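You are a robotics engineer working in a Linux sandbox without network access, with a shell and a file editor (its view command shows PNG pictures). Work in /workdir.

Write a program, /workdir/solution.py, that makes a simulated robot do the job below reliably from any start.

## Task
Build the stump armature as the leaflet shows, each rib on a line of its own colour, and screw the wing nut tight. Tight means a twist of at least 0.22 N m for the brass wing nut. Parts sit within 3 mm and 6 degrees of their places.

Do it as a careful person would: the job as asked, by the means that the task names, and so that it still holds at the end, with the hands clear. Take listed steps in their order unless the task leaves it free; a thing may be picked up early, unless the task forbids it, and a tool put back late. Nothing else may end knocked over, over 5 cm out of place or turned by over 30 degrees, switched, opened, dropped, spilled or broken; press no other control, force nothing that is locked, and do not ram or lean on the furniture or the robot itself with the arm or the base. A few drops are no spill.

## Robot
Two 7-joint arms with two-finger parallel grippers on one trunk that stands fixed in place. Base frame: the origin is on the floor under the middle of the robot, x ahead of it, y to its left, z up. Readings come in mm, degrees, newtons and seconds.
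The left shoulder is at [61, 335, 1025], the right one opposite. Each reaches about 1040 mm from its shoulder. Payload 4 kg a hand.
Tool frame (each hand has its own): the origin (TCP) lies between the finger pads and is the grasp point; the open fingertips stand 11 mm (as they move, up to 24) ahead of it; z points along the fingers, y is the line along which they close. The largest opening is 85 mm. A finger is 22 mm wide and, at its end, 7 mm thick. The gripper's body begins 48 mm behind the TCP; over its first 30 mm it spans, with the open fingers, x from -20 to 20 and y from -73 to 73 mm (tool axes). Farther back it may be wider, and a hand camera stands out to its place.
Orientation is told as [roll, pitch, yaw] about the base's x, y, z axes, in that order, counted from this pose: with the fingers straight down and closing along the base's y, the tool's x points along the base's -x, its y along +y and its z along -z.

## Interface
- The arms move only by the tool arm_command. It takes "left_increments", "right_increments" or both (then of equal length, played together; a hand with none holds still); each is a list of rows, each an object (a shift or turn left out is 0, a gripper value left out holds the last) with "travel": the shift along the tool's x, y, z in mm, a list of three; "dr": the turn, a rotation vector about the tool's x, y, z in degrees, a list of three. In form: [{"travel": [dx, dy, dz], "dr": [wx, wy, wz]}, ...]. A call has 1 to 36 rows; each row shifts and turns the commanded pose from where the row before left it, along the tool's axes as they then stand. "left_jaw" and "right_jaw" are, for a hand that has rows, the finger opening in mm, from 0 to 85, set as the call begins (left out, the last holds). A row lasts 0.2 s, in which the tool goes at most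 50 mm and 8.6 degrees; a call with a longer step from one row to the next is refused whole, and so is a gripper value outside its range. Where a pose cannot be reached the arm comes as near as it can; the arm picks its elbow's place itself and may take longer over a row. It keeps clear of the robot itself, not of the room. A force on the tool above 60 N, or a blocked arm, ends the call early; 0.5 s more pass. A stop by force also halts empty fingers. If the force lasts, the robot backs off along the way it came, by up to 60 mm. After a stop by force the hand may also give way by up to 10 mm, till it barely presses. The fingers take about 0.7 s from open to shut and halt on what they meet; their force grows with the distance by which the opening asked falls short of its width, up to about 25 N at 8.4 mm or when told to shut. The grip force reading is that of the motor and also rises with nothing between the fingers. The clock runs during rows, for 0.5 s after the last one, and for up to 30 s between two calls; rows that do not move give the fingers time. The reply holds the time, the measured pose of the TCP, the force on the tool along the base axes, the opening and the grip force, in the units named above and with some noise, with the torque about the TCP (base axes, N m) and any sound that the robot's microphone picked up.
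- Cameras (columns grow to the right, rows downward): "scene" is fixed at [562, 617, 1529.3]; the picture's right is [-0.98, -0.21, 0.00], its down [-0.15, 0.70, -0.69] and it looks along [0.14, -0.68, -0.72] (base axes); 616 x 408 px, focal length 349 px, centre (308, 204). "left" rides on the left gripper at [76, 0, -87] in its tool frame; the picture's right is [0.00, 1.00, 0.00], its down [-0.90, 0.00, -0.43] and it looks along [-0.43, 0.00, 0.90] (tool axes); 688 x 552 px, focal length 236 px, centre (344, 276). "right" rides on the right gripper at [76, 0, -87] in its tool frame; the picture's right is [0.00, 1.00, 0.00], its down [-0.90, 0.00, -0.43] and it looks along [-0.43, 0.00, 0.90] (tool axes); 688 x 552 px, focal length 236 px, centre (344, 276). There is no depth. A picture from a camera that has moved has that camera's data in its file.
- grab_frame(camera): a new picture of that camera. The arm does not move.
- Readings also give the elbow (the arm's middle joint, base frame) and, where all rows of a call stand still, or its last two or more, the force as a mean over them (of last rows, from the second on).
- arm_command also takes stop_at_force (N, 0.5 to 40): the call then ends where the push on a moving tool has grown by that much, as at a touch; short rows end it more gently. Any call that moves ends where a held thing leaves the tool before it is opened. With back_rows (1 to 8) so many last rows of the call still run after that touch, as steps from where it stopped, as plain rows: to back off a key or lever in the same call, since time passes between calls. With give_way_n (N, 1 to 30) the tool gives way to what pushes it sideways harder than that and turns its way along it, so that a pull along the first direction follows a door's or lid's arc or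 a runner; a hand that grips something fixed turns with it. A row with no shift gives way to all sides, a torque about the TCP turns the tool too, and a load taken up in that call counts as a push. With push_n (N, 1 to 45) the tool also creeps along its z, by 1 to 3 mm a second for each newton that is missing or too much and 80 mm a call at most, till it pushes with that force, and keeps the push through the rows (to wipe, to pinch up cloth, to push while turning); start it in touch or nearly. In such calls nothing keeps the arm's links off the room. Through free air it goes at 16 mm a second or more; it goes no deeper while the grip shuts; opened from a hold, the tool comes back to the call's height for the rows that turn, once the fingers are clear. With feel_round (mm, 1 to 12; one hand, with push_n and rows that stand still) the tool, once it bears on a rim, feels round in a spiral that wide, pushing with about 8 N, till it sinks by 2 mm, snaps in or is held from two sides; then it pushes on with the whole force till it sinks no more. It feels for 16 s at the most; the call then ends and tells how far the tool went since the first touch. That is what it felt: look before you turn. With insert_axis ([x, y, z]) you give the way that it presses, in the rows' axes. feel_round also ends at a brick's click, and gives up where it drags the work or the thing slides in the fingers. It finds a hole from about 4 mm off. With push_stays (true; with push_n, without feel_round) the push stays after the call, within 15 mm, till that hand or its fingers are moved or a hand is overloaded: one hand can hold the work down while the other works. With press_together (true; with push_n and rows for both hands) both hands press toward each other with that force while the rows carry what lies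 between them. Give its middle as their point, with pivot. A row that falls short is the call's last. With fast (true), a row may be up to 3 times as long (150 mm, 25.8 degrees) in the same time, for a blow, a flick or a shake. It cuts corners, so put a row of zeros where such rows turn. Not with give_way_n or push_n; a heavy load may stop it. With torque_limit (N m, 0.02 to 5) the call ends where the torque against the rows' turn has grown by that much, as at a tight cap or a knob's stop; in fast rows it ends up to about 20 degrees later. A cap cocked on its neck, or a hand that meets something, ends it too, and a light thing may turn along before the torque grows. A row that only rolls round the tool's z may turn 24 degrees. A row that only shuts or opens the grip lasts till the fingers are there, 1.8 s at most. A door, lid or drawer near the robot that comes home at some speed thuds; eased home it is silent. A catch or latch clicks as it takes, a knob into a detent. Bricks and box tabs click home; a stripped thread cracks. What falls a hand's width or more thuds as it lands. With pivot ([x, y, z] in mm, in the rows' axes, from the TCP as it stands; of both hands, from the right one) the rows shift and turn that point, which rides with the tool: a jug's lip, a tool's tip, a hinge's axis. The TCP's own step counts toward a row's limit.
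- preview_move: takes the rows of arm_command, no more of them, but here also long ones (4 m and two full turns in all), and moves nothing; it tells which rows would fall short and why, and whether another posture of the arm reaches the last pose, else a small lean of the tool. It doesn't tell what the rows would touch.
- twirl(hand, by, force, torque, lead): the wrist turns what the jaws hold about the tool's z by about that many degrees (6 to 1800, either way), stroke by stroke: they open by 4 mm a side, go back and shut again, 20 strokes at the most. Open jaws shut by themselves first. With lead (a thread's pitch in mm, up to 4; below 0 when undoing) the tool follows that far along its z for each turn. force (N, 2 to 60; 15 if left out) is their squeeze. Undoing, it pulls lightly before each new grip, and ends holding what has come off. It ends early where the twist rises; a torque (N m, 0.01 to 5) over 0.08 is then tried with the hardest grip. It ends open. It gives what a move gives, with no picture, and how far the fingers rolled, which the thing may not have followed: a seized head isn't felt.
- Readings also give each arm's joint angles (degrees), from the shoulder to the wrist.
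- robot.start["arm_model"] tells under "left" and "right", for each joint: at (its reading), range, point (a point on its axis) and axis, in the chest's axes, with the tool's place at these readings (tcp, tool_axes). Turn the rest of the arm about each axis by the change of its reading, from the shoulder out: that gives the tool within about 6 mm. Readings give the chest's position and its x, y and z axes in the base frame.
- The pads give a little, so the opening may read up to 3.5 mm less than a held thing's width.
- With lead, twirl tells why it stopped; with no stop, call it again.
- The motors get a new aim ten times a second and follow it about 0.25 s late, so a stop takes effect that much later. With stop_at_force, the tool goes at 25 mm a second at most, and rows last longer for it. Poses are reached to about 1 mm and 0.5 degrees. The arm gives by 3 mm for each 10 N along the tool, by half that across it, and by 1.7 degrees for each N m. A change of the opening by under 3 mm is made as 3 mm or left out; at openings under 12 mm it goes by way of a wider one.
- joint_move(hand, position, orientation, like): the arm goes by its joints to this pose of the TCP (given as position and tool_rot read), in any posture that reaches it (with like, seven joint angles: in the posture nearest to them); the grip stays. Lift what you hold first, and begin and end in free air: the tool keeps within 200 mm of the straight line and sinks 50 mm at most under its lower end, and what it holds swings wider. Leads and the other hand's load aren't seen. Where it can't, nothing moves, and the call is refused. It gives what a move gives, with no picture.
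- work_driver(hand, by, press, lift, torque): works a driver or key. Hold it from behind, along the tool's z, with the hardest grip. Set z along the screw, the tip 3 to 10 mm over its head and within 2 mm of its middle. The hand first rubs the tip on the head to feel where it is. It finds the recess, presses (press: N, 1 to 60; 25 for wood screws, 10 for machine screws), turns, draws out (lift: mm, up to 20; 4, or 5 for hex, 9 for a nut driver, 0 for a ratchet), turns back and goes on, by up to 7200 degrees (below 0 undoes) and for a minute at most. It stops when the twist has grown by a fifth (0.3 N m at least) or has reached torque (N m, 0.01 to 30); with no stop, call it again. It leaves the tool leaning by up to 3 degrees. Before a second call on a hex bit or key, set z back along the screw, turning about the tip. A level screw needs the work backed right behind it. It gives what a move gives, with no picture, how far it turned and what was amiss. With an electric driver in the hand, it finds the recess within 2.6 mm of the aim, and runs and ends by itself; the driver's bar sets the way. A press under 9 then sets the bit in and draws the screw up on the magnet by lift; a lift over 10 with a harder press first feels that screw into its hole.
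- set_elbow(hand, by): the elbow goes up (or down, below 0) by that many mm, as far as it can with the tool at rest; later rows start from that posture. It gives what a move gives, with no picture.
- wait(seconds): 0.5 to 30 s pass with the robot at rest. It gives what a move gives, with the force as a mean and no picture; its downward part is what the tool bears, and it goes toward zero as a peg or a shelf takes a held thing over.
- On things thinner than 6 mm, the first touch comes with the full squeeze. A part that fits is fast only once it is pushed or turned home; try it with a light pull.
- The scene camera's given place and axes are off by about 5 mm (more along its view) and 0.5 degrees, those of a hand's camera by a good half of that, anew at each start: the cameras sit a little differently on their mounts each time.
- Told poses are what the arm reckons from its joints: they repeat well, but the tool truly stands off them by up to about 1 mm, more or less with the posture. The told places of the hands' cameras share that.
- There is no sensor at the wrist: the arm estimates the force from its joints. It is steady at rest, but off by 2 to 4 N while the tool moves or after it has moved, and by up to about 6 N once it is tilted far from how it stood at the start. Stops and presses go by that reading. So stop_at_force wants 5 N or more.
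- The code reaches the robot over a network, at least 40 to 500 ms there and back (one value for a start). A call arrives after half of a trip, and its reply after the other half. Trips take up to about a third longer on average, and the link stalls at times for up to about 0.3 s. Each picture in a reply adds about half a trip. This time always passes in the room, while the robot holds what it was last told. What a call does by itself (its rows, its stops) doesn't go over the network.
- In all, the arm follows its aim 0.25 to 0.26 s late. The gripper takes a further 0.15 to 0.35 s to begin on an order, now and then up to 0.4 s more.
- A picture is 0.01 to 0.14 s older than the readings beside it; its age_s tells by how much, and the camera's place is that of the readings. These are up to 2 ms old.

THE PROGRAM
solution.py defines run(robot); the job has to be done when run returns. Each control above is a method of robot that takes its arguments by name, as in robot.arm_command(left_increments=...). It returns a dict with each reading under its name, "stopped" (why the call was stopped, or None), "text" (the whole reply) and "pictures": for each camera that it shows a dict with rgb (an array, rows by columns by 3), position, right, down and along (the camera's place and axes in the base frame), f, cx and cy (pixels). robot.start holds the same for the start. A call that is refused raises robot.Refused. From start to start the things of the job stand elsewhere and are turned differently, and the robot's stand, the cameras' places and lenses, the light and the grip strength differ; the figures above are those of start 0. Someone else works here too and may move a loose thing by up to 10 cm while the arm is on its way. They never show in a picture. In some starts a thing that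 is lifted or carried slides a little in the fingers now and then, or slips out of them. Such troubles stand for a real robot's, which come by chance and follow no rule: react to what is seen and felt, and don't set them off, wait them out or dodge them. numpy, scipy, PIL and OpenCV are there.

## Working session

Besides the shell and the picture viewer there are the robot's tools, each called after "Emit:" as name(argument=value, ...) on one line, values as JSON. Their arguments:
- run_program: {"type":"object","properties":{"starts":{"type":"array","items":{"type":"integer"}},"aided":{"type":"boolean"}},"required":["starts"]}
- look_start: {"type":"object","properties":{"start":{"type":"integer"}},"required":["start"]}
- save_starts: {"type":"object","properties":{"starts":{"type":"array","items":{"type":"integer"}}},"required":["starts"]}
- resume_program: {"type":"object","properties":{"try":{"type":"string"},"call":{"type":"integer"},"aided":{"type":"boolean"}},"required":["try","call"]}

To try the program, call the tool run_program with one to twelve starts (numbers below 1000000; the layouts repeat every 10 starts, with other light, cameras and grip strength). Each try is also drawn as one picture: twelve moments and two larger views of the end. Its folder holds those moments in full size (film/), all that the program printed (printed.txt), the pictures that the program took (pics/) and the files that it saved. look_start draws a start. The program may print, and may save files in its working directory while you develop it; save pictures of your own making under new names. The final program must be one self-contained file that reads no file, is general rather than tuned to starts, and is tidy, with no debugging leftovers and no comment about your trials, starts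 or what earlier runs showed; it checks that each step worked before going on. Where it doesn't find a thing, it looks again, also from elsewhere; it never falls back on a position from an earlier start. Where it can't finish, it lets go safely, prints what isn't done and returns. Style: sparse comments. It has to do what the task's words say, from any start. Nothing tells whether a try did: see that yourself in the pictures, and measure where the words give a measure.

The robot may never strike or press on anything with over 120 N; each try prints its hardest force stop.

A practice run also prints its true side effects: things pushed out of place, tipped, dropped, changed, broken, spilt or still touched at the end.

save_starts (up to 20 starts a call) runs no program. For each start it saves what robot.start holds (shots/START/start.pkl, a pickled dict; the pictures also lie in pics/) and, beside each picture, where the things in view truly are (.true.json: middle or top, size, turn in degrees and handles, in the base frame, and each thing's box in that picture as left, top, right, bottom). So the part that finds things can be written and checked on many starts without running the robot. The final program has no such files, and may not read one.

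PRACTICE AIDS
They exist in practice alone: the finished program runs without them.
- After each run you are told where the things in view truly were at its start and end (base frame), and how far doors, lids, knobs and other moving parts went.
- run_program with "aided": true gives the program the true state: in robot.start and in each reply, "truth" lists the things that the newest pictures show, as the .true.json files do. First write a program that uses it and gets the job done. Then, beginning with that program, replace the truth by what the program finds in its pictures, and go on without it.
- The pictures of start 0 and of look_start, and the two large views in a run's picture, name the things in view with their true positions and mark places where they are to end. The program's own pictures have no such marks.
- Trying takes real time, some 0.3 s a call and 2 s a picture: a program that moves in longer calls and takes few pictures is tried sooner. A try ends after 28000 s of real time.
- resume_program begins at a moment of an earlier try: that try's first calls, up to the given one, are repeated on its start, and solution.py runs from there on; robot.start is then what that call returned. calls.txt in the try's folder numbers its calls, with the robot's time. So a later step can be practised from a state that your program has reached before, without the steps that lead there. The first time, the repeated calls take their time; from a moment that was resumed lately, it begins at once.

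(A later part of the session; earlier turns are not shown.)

View /workdir/v/a.png

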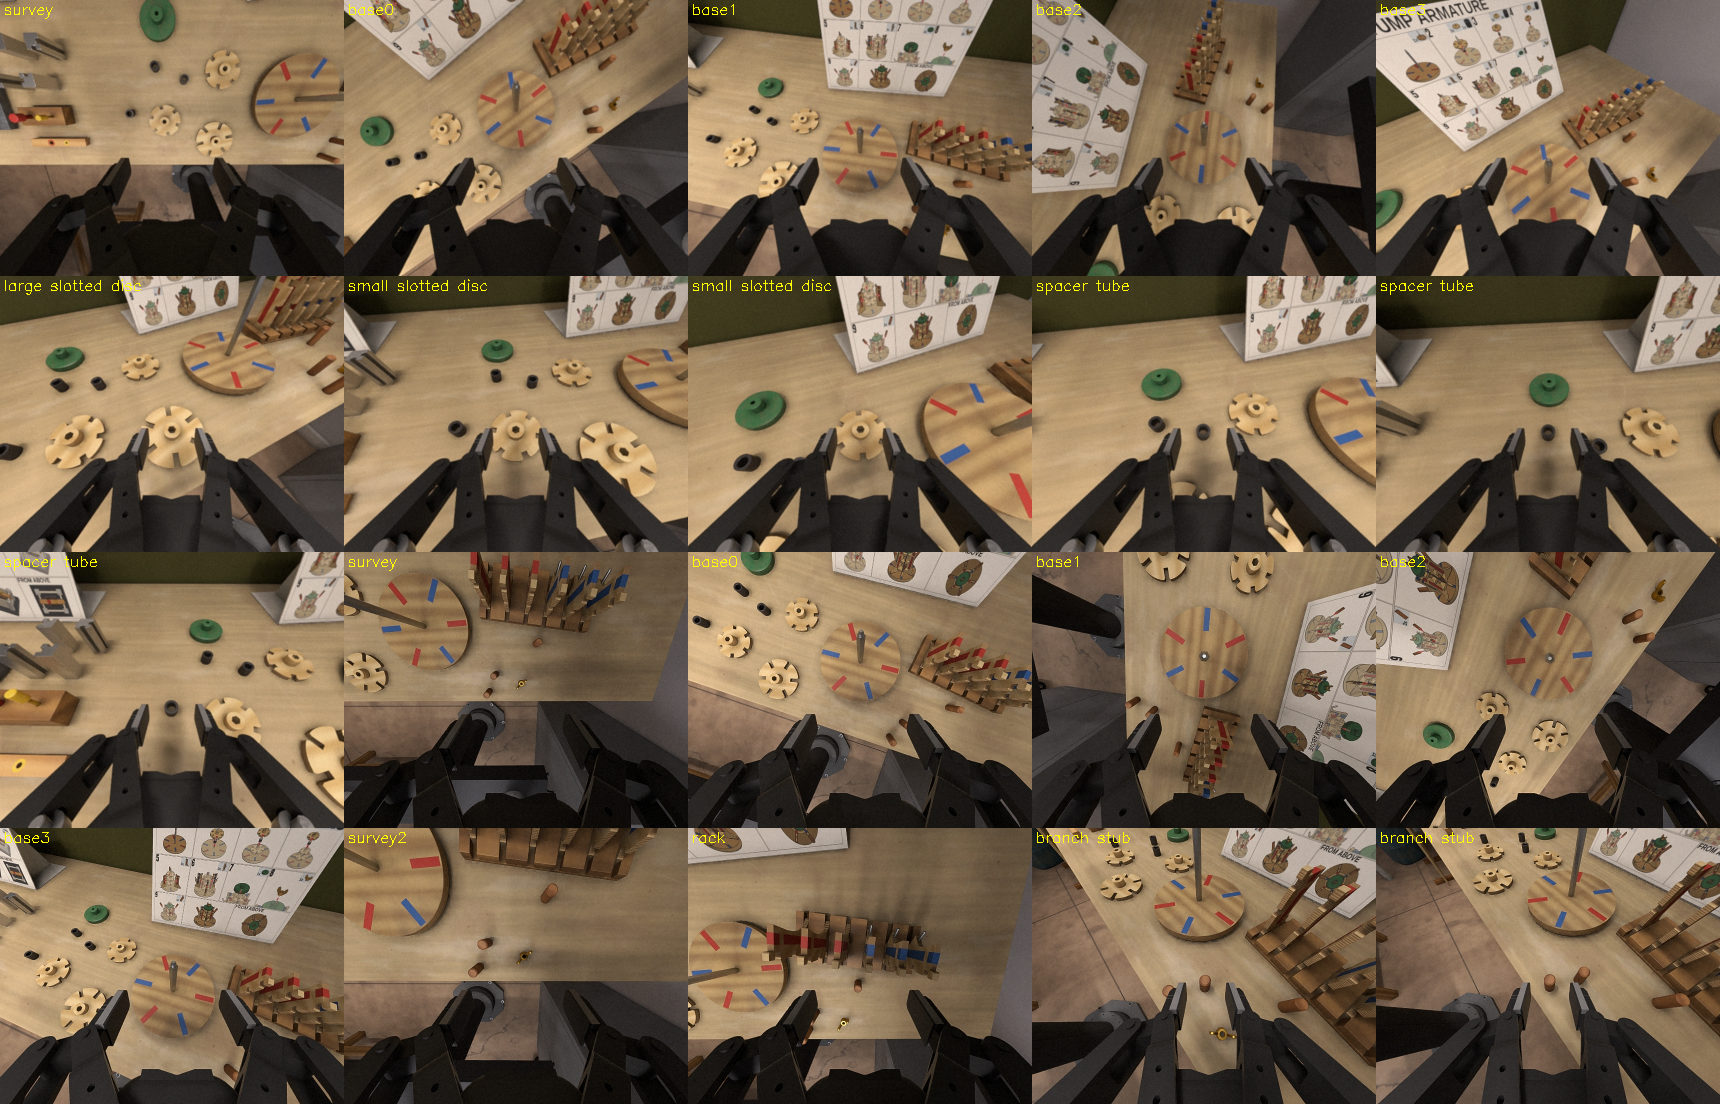

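View /workdir/v/b.png

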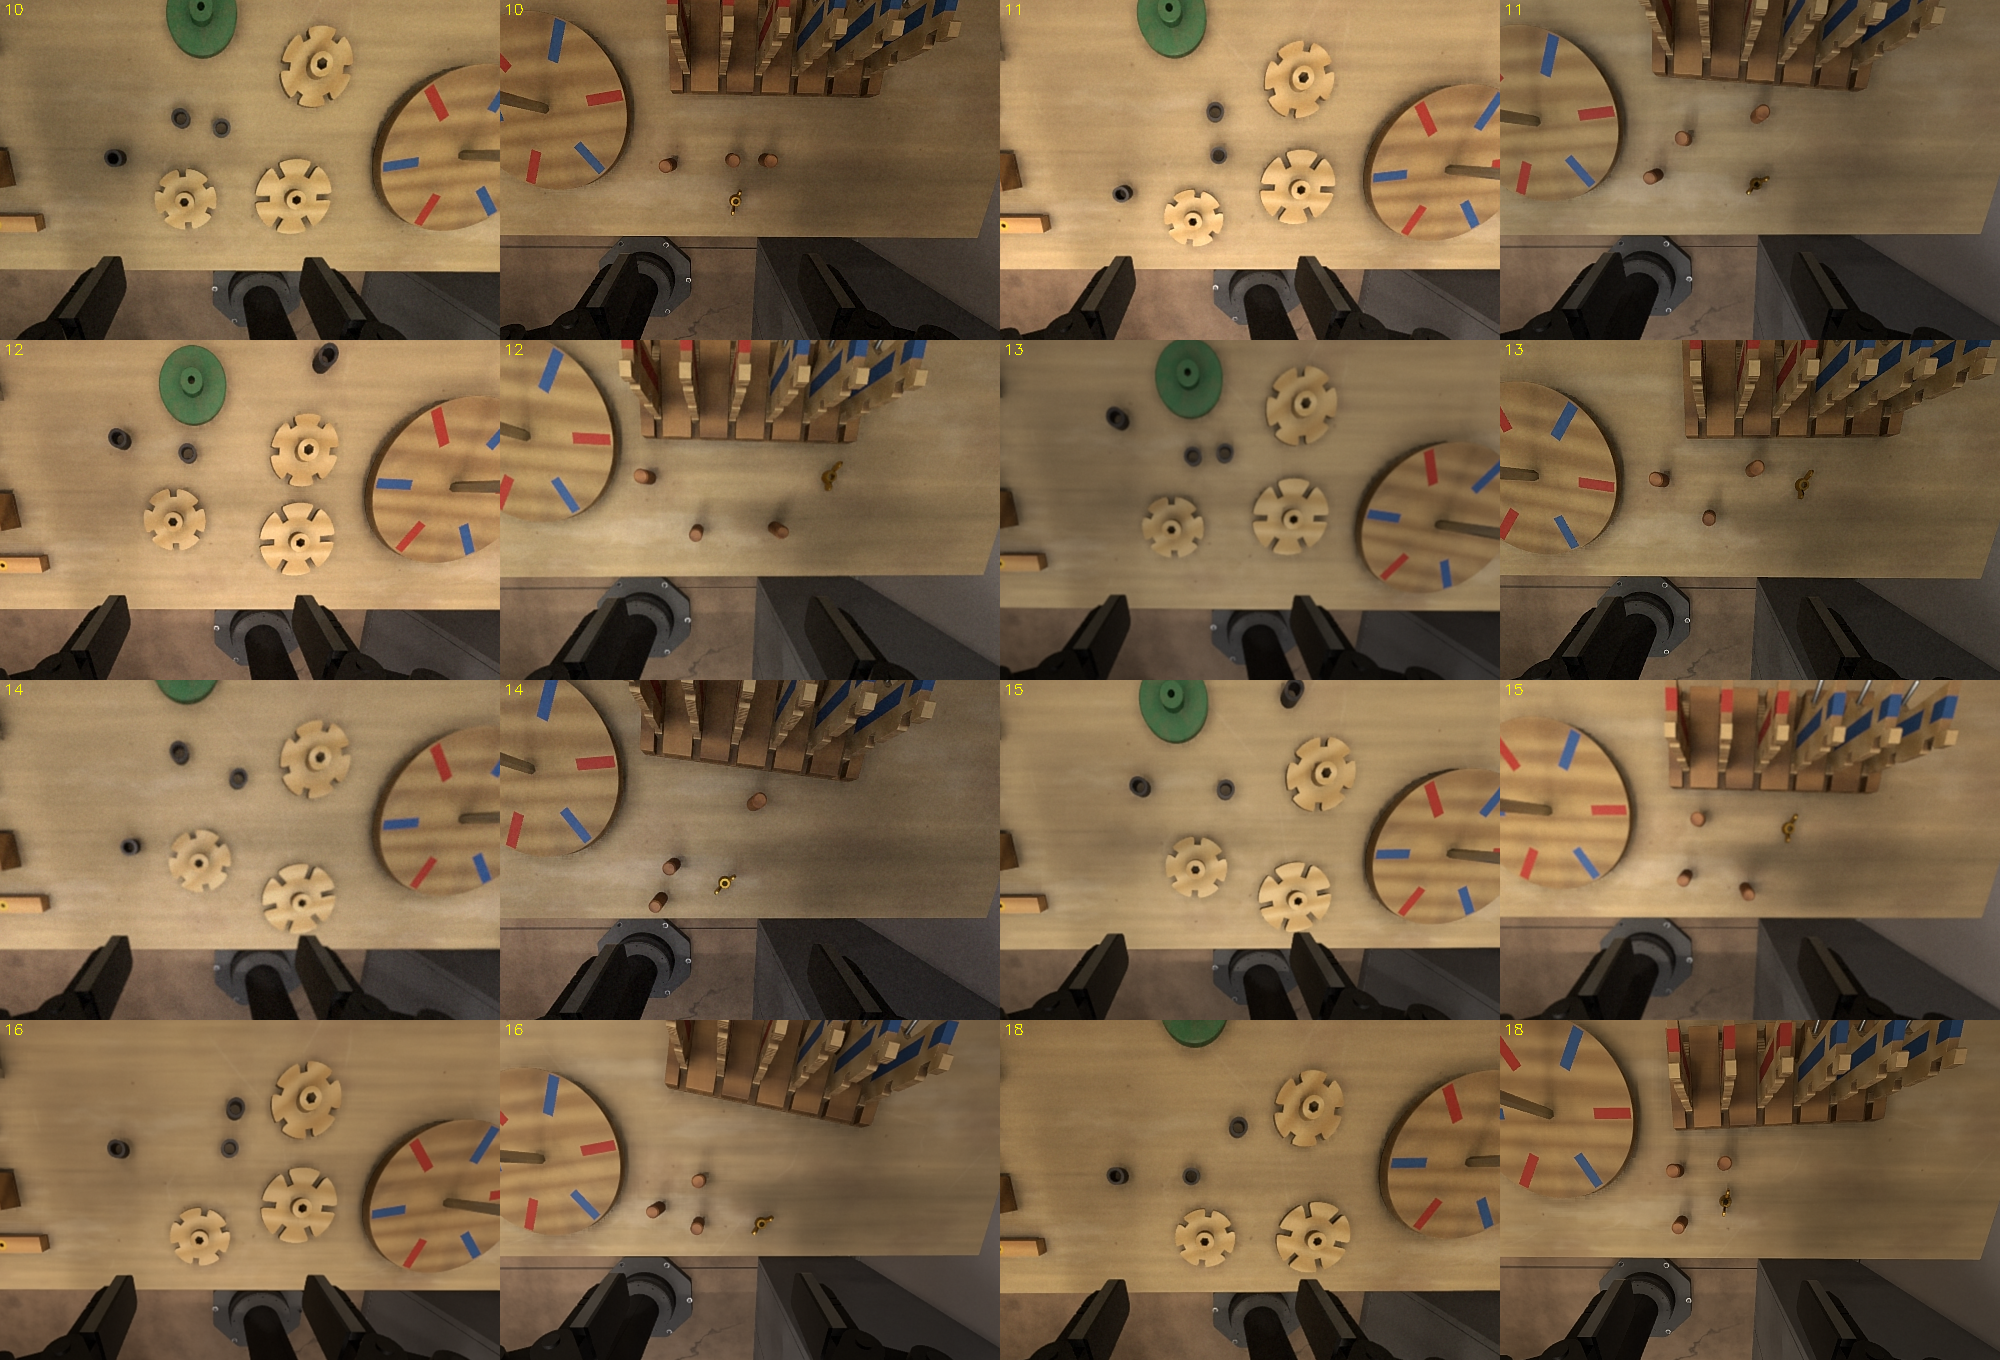

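```bash
cd /workdir; ls -la; cat src/a_head.py; cat src/b_arm.py; cat src/dev.py
```

```text
total 72
drwxr-xr-x  8 agent agent 4096 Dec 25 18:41 .
drwxr-xr-x 22 root  root  4096 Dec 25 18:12 ..
-rw-r--r--  1 agent agent  256 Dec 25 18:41 dv.py
-rw-r--r--  1 agent agent 2254 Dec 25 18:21 geo.py
-rw-r--r--  1 agent agent  795 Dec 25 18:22 kin.py
-rw-r--r--  1 agent agent 1958 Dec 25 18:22 lib0.py
-rw-r--r--  1 agent agent 3631 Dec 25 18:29 lib1.py
-rw-r--r--  1 agent agent  750 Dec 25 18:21 mont.py
drwxr-xr-x  2 agent agent 4096 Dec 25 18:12 pics
drwxr-xr-x 14 agent agent 4096 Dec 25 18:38 runs
drwxr-xr-x 12 agent agent 4096 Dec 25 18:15 shots
-rw-r--r--  1 agent agent 9273 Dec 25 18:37 solution.py
drwxr-xr-x  2 agent agent 4096 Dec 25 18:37 src
drwxr-xr-x  3 agent agent 4096 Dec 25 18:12 start0
drwxr-xr-x  2 agent agent 4096 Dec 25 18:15 v
import cv2
import numpy as np
from scipy import ndimage
from scipy.optimize import least_squares
from scipy.spatial.transform import Rotation as Rot

TABLE = 740.0
DECK = 762.0
TIP = 929.0
UP = np.array([0.0, 0.0, 1.0])
FLIP = np.diag([-1.0, 1.0, -1.0])


class Failed(Exception):
    pass


def rot(axis, deg):
    c, s = np.cos(np.radians(deg)), np.sin(np.radians(deg))
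    return np.array({'x': [[1, 0, 0], [0, c, -s], [0, s, c]],
                     'y': [[c, 0, s], [0, 1, 0], [-s, 0, c]],
                     'z': [[c, -s, 0], [s, c, 0], [0, 0, 1]]}[axis], float)


def spin(v):
    return Rot.from_rotvec(v, degrees=True).as_matrix()


def unspin(R):
    return Rot.from_matrix(R).as_rotvec(degrees=True)


def wrap(a, period=360.0):
    return (a + period / 2) % period - period / 2


def norm(v):
    return float(np.linalg.norm(v))


def unit(v):
    return np.asarray(v, float) / max(norm(v), 1e-9)


def way(az):
    return np.array([np.cos(np.radians(az)), np.sin(np.radians(az)), 0.0])


def azimuth(v):
    return float(np.degrees(np.arctan2(v[1], v[0])))


def at(p, z):
    return np.array([p[0], p[1], z], float)


def tool(az, tilt):
    """Tool axes with the camera towards az and the fingers tilted from straight down that way."""
    return rot('z', az) @ rot('y', -tilt) @ np.diag([1.0, -1.0, -1.0])


def tip_reach(opening):
    return float(np.interp(opening, [12, 25, 40, 60, 85], [23.5, 23.2, 21.7, 18.0, 10.5]))


# ---------------------------------------------------------------- arms

class Arm:
    LIMITS = np.array([175, 126, 175, 145, 175, 117, 175.0])
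    UPPER, FORE, HAND = 420.8, 314.3, 309.5

    def __init__(self, robot, side):
        self.robot, self.side = robot, side
        self.sign = 1 if side == 'left' else -1
        self.shoulder = np.array([60.0, 331.0 * self.sign, 1025.0])
        self.mount = np.zeros(6)
        self.read(robot.start)
        self.aim, self.aim_R = self.p, self.R
        self.jaw = 85.0

    def read(self, reply):
        s = self.side
        self.reply = reply
        self.p = np.array(reply[s + '_position'], float)
        self.R = Rot.from_euler('xyz', reply[s + '_tool_rot'], degrees=True).as_matrix() @ FLIP
        self.force = np.array(reply[s + '_wrist_force'], float)
        self.width = reply[s + '_gripper_width']
        self.joints = np.array(reply[s + '_joint angles'], float)
        self.stopped = reply['stopped']

    def facing(self, p):
        return azimuth(np.asarray(p) - self.shoulder)

    def stretch(self, p, R):
        return norm(p - self.HAND * R[:, 2] - self.shoulder)

    def posture(self, p, R):
        """Elbow-up joint angles for a pose and their cost; the cost is high near joint limits."""
        a, b, d = self.UPPER, self.FORE, self.stretch(p, R)
        if not 250 < d < 730:
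            return 1e3, None
        wrist = p - self.HAND * R[:, 2]
        n = (wrist - self.shoulder) / d
        up = unit(UP - n * n[2])
        along = (a * a - b * b + d * d) / (2 * d)
        best = 1e3, None
        for swivel in range(-70, 71, 10):
            elbow = self.shoulder + n * along + np.sqrt(a * a - along ** 2) * (spin(n * swivel) @ up)
            u = (elbow - self.shoulder) / a
            q1, q2 = azimuth(u), np.degrees(np.arccos(u[2]))
            A = rot('z', q1) @ rot('y', q2)
            g = A.T @ (wrist - elbow) / b
            q3, q4 = azimuth(g), np.degrees(np.arccos(g[2]))
            M = (A @ rot('z', q3) @ rot('y', q4)).T @ R @ np.diag([-1.0, -1.0, 1.0])
            q5, q6, q7 = azimuth(M[:, 2]), np.degrees(np.arccos(M[2, 2])), azimuth([-M[2, 0], M[2, 1]])
            for w in ((q5, q6, q7), (wrap(q5 + 180), -q6, wrap(q7 + 180))):
                q = np.array([-q1, q2, q3, q4, *w]) * [self.sign, 1, self.sign, 1, self.sign, 1, self.sign]
                cost = abs(swivel) / 30 + abs(q[4]) / 90 + np.sum(np.maximum(0, 20 - self.LIMITS + abs(q)) ** 2) / 60
                if cost < best[0]:
                    best = cost, q
        return best

    def jump(self, p, R):
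        p = np.asarray(p, float)
        rpy = Rot.from_matrix(R @ FLIP).as_euler('xyz', degrees=True)
        self.read(self.robot.joint_move(hand=self.side, position=p.tolist(), orientation=rpy.tolist(),
                                        like=self.posture(p, R)[1].tolist()))
        self.aim, self.aim_R = (self.p, self.R) if self.stopped else (p, R)
        trace(self, 'jump', p, R)  #DEV

    def between(self, p0, R0, p1, R1, step, turn):
        """Poses along a straight line; the wrist turns the way that keeps its last joint in range."""
        az0, az1 = (azimuth(R[:, 0] + np.cross(UP, R[:, 1])) for R in (R0, R1))
        f0, f1 = self.facing(p0), self.facing(p1)
        rel0 = wrap(az0 - f0)
        if abs(rel0) > 140 and rel0 * self.sign * self.joints[6] > 0 and p0 is self.aim:
            rel0 -= 360 * np.sign(rel0)
        d_az = f1 + wrap(az1 - f1) - f0 - rel0
        if abs(wrap(d_az)) < 25:
            d_az = wrap(d_az)
        rest0 = rot('z', -az0) @ R0
        lean = unspin(rot('z', -az1) @ R1 @ rest0.T)
        n = int(max(1, np.ceil(norm(p1 - p0) / step), np.ceil((abs(d_az) + norm(lean)) / turn)))
        return [(p0 + (p1 - p0) * k, rot('z', az0 + d_az * k) @ spin(lean * k) @ rest0)
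                for k in np.arange(1, n + 1) / n]

    def play(self, poses, jaw=None, **options):
        if jaw is not None:
            self.jaw = jaw
        for i in range(0, len(poses), 36):
            rows = []
            for p, R in poses[i:i + 36]:
                rows.append({'travel': (self.aim_R.T @ (p - self.aim)).tolist(),
                             'dr': unspin(self.aim_R.T @ R).tolist()})
                self.aim, self.aim_R = p, R
            call = {self.side + '_increments': rows, **options}
            if jaw is not None and i == 0:
                call[self.side + '_jaw'] = float(jaw)
            self.read(self.robot.arm_command(**call))
            if self.stopped or options.keys() & {'push_n', 'give_way_n'} or norm(self.p - self.aim) > 6:
                self.aim, self.aim_R = self.p, self.R
                break
        trace(self, 'play', *poses[-1], options)  #DEV
        return not self.stopped

    def go(self, *stops, jaw=None, step=40.0, turn=8.0, **options):
        """Move through stops, each a position or a (position, axes) pair."""
        poses, p0, R0 = [], self.aim, self.aim_R
        for stop in stops:
            p1, R1 = stop if isinstance(stop, tuple) else (stop, R0)
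            p1 = np.array(p1, float)
            poses += self.between(p0, R0, p1, R1, step, turn)
            p0, R0 = p1, R1
        done = self.play(poses, jaw, **options)
        if done and not options:
            self.aim = (self.aim + self.p) / 2
            self.aim_R = spin(unspin(self.R @ self.aim_R.T) / 2) @ self.aim_R
        return done

    def settle(self, p, R, within=0.45):
        for _ in range(4):
            if norm(self.p - p) < within and norm(unspin(self.R @ R.T)) < 0.45:
                break
            if not self.go((p, R)):
                return False
        return True

    def grip(self, opening, rows=1):
        self.play([(self.aim, self.aim_R)] * rows, opening)

    def look(self):
        return View(self.robot.grab_frame(camera=self.side)['pictures'][self.side], self)


import pickle
def trace(s,what,p,R,opt=None):
    e=unspin(s.R@R.T)
    print('%.0f'%s.reply['t'],s.side[0],what,np.round(p,1).tolist(),'err',(s.p-p).round(1).tolist(),e.round(1).tolist(),'F',s.force.tolist(),'w',s.width,s.joints.round().astype(int).tolist(),opt or '',(s.stopped or '')[:90], s.reply.get('sound',''))
def truth(robot,name,rep=None):
    return [t for t in (rep or robot.start).get('truth',[]) if name in t['name']]
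```

```bash
cd /workdir; cat geo.py dv.py mont.py; sed -n '/^def run/,$p' solution.py; ls runs; ls runs/006_start10 runs/006_start10/pics; cat shots/0/pics/000_scene.true.json | head -c 3000
```

```text
import numpy as np, json, pickle
from PIL import Image
def cam(path):
    c=json.load(open(path.replace('.png','.json')))
    for k in ('position','right','down','along'): c[k]=np.array(c[k],float)
    c['rgb']=np.array(Image.open(path).convert('RGB'))
    return c
def ray(c,u,v):
    d=c['along']+c['right']*(u-c['cx'])/c['f']+c['down']*(v-c['cy'])/c['f']
    return d/np.linalg.norm(d)
def onz(c,u,v,z):
    d=ray(c,u,v); return c['position']+d*(z-c['position'][2])/d[2]
def proj(c,P):
    q=np.asarray(P,float)-c['position']
    w=q@c['along']
    return np.stack([c['cx']+c['f']*(q@c['right'])/w,c['cy']+c['f']*(q@c['down'])/w],-1)
def tri(obs):
    A=np.zeros((3,3));b=np.zeros(3)
    for c,u,v in obs:
        d=ray(c,u,v);M=np.eye(3)-np.outer(d,d);A+=M;b+=M@c['position']
    return np.linalg.solve(A,b)
import cv2
def plane_view(c,O,ex,ey,w,h,s):
    # w,h in mm, s px/mm; image centre = O, right = ex, down = ey
    u=(np.arange(int(w*s))+.5)/s-w/2;v=(np.arange(int(h*s))+.5)/s-h/2
    P=np.array(O,float)+u[None,:,None]*np.array(ex,float)+v[:,None,None]*np.array(ey,float)
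    q=(proj(c,P)-0.5).astype(np.float32)
    return cv2.remap(c['rgb'],q[...,0],q[...,1],cv2.INTER_CUBIC)
def grid(im,w,h,s,step=10,o=(0,0),sg=(1,1)):
    im=im.copy();ov=im.copy()
    for k in range(-100,101):
        x=int(round((k*step+w/2)*s));y=int(round((k*step+h/2)*s))
        cv2.line(ov,(x,0),(x,im.shape[0]),(0,255,255),1);cv2.line(ov,(0,y),(im.shape[1],y),(0,255,255),1)
    im=cv2.addWeighted(im,.7,ov,.3,0)
    for k in range(-100,101):
        x=int(round((k*step+w/2)*s));y=int(round((k*step+h/2)*s))
        cv2.putText(im,str(round(o[0]+sg[0]*k*step)),(x+1,10),0,.35,(255,255,0),1);cv2.putText(im,str(round(o[1]+sg[1]*k*step)),(1,y-1),0,.35,(255,255,0),1)
    return im
def top(c,x,y,z,w,s,step=10):
    return grid(plane_view(c,[x,y,z],[0,1,0],[1,0,0],w,w,s),w,w,s,step,(y,x))
def save(ims,path,cols=None):
    cols=cols or len(ims)
    h=max(i.shape[0] for i in ims);w=max(i.shape[1] for i in ims)
    W=np.zeros((h*((len(ims)+cols-1)//cols),w*cols,3),np.uint8)
    for k,i in enumerate(ims):
        if i.ndim==2:i=np.stack([i]*3,-1)
        W[h*(k//cols):h*(k//cols)+i.shape[0],w*(k%cols):w*(k%cols)+i.shape[1]]=i
    Image.fromarray(W).save(path)
import sys,pickle,glob,numpy as np,cv2
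from PIL import Image
from geo import save
np.set_printoptions(precision=2,suppress=True,linewidth=160)
def lab(im,t):
    im=np.ascontiguousarray(im).copy();cv2.putText(im,str(t),(3,14),0,.5,(255,255,0),1);return im
import sys,glob
from PIL import Image,ImageDraw
def mont(files,out,cols=3,scale=1.0,crop=None):
    ims=[Image.open(f).convert('RGB') for f in files]
    if crop: ims=[i.crop(crop) for i in ims]
    w,h=int(max(i.width for i in ims)*scale),int(max(i.height for i in ims)*scale)
    W=Image.new('RGB',(w*cols,h*((len(ims)+cols-1)//cols)))
    for k,(i,f) in enumerate(zip(ims,files)):
        i=i.resize((int(i.width*scale),int(i.height*scale)),Image.LANCZOS)
        ImageDraw.Draw(i).text((3,3),f.split('/')[-1],fill=(255,255,0))
        W.paste(i,(w*(k%cols),h*(k//cols)))
    W.save(out)
if __name__=='__main__':
    a=sys.argv
    crop=None if a[4]=='-' else tuple(int(x) for x in a[4].split(','))
    mont(a[5:],a[1],int(a[2]),float(a[3]),crop)
def run(robot):
    L=Arm(robot,'left');A=Arm(robot,'right')
    B=at(truth(robot,'base')[0]['centre'],0)
    def look(a,tag,p,R,**k):
        a.go((p,R),**k);a.tag=tag;a.look()
    for a in (L,A): a.go(at(a.p,max(a.p[2],1080)))
    A.jump([520,-400,1080],tool(0,10))
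    L.jump([560,260,1080],tool(0,10))
    look(L,'survey',[620,220,1000],tool(0,10))
    f=L.facing(B)
    for k,(daz,t,r,z) in enumerate([(0,25,-110,980),(45,45,-70,980),(-45,40,-70,980),(0,55,-25,965)]):
        look(L,'base%d'%k,at(B,z)+r*way(f+daz),tool(f+daz,t))
    L.go(at(B,1000)+[0,200,0])
    for t in truth(robot,'disc')+truth(robot,'spacer'):
        c=np.array(t['centre']);f=L.facing(c)
        look(L,t['name'],at(c,830)-45*way(f),tool(f,55),jaw=50)
    L.go([650,250,950]);L.go(([520,330,1050],tool(0,10)))
    look(A,'survey',[560,-340,1000],tool(0,10))
    f=A.facing(B)
    for k,(daz,t,r,z) in enumerate([(0,25,-110,980),(80,10,-60,975),(-80,10,-60,975),(0,50,-60,965)]):
        look(A,'base%d'%k,at(B,z)+r*way(f+daz),tool(f+daz,t))
    look(A,'survey2',[530,-340,900],tool(0,10))
    A.go([600,-400,960])
    look(A,'rack',[700,-400,940],tool(0,15))
    for t in truth(robot,'stub')[:2]:
        c=np.array(t['centre']);f=A.facing(c)+(45 if c[0]<600 else 0)
        A.go((at(c,950)-45*way(f),tool(f,50)))
        look(A,t['name'],at(c,850)-45*way(f),tool(f,50),jaw=40)
        A.go(at(A.p,950))
    pickle.dump((LOG,robot.start['truth']),open('log.pkl','wb'))
002_start7
003_start7
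004_start7
005_start7
006_start10
006_start11
006_start12
006_start13
006_start14
006_start15
006_start16
006_start18
runs/006_start10:
calls.txt
film
film.png
log.pkl
pics
printed.txt
solution.py

runs/006_start10/pics:
000_left.json
000_left.png
000_right.json
000_right.png
000_scene.json
000_scene.png
008_left.json
008_left.png
010_left.json
010_left.png
013_left.json
013_left.png
015_left.json
015_left.png
018_left.json
018_left.png
021_left.json
021_left.png
023_left.json
023_left.png
026_left.json
026_left.png
028_left.json
028_left.png
031_left.json
031_left.png
033_left.json
033_left.png
038_right.json
038_right.png
040_right.json
040_right.png
043_right.json
043_right.png
046_right.json
046_right.png
048_right.json
048_right.png
051_right.json
051_right.png
054_right.json
054_right.png
058_right.json
058_right.png
063_right.json
063_right.png
{"time_s": 0.0, "things": [{"name": "armature base", "centre": [673.0, -114.0, 834.0], "size": [216.0, 216.0, 189.0], "yaw": -81.0, "tilt": 0, "foot_top_z": [740.0, 929.0], "box": [290, 161, 361, 235]}, {"name": "large slotted disc", "centre": [610.0, 103.0, 752.0], "size": [111.0, 112.0, 24.0], "yaw": -88.0, "tilt": 0, "foot_top_z": [740.0, 764.0], "box": [313, 252, 355, 289]}, {"name": "spacer tube", "centre": [706.0, 210.0, 750.0], "size": [24.0, 23.0, 20.0], "yaw": -76.0, "tilt": 0, "foot_top_z": [740.0, 760.0], "box": [283, 291, 293, 304]}, {"name": "small slotted disc", "centre": [607.0, 262.0, 752.0], "size": [91.0, 92.0, 24.0], "yaw": -55.0, "tilt": 0, "foot_top_z": [740.0, 764.0], "box": [305, 307, 344, 346]}, {"name": "spacer tube", "centre": [719.0, 265.0, 750.0], "size": [24.0, 23.0, 20.0], "yaw": -106.0, "tilt": 0, "foot_top_z": [740.0, 760.0], "box": [272, 310, 283, 323]}, {"name": "small slotted disc", "centre":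 [780.0, 89.0, 752.0], "size": [91.0, 92.0, 24.0], "yaw": -32.0, "tilt": 0, "foot_top_z": [740.0, 764.0], "box": [257, 240, 290, 269]}, {"name": "spacer tube", "centre": [667.0, 358.0, 750.0], "size": [24.0, 23.0, 20.0], "yaw": -82.0, "tilt": 0, "foot_top_z": [740.0, 760.0], "box": [283, 353, 295, 368]}, {"name": "red root rib", "centre": [754.0, -302.0, 811.0], "size": [78.0, 9.0, 131.0], "yaw": -1.0, "tilt": 0, "foot_top_z": [746.0, 877.0], "box": [302, 135, 324, 165]}, {"name": "blue branch rib", "centre": [749.0, -440.0, 811.0], "size": [72.0, 9.0, 131.0], "yaw": -1.0, "tilt": 0, "foot_top_z": [746.0, 877.0], "box": [312, 113, 332, 142]}, {"name": "red root rib", "centre": [753.0, -348.0, 811.0], "size": [78.0, 9.0, 131.0], "yaw": -1.0, "tilt": 0, "foot_top_z": [746.0, 877.0], "box": [305, 127, 327, 157]}, {"name": "blue branch rib", "centre": [749.0, -486.0, 811.0], "size": [72.0, 9.0, 131.0], "yaw": -1.0, "tilt": 0, "foot_top_z": [746.0, 877.0], "box": [314, 106, 334, 135]}, {"name": "red root rib", "centre": [753.0, -394.0, 811.0], "size": [78.0, 9.0, 131.0], "yaw": -1.0, "tilt": 0, "foot_top_z": [746.0, 877.0], "box": [307, 120, 330, 149]}, {"name": "blue branch rib", "centre": [748.0, -532.0, 811.0], "size": [72.0, 9.0, 131.0], "yaw": -1.0, "tilt": 0, "foot_top_z": [746.0, 877.0], "box": [317, 100, 336, 128]}, {"name": "branch stub", "centre": [601.0, -273.0, 762.0], "size": [19.0, 19.0, 45.0], "yaw": -105.0, "tilt": 0, "foot_top_z": [740.0, 785.0], "box": [352, 167, 358, 181]}, {"name": "branch stub", "centre": [608.0, -363.0, 762.0], "size": [19.0, 19.0, 45.0], "yaw": -89.0, "tilt": 0, "foot_top_z": [740.0, 785.0], "box": [353, 151, 359, 164]}, {"name": "branch stub", "centre": [608.0, -412.0, 762.0], "size": [19.0, 19.0, 45.0], "yaw": -96.0, "tilt": 0, "foot_top_z":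 [740.0, 785.0], "box": [355, 143, 361, 155]}]}
```

View /workdir/start0/pics/000_scene.png

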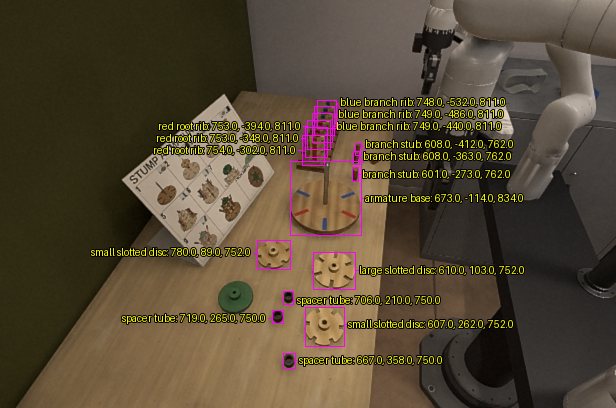

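```bash
cd /workdir; python3 mont.py v/a.png 3 0.8 - runs/006_start10/pics/{008,010,013,018,021,028}_left.png; python3 mont.py v/b.png 3 0.8 - runs/006_start10/pics/{038,040,043,051,054,058}_right.png; cat runs/006_start10/pics/008_left.json; nproc
```

```text
{"position": [679.8, 219.2, 1098.0], "right": [-0.001, -1.0, 0.001], "down": [-0.9634, 0.0013, 0.2683], "along": [-0.2682, -0.0007, -0.9634], "f": 236.3, "cx": 344.0, "cy": 276.0, "age_s": 0.05}2
```

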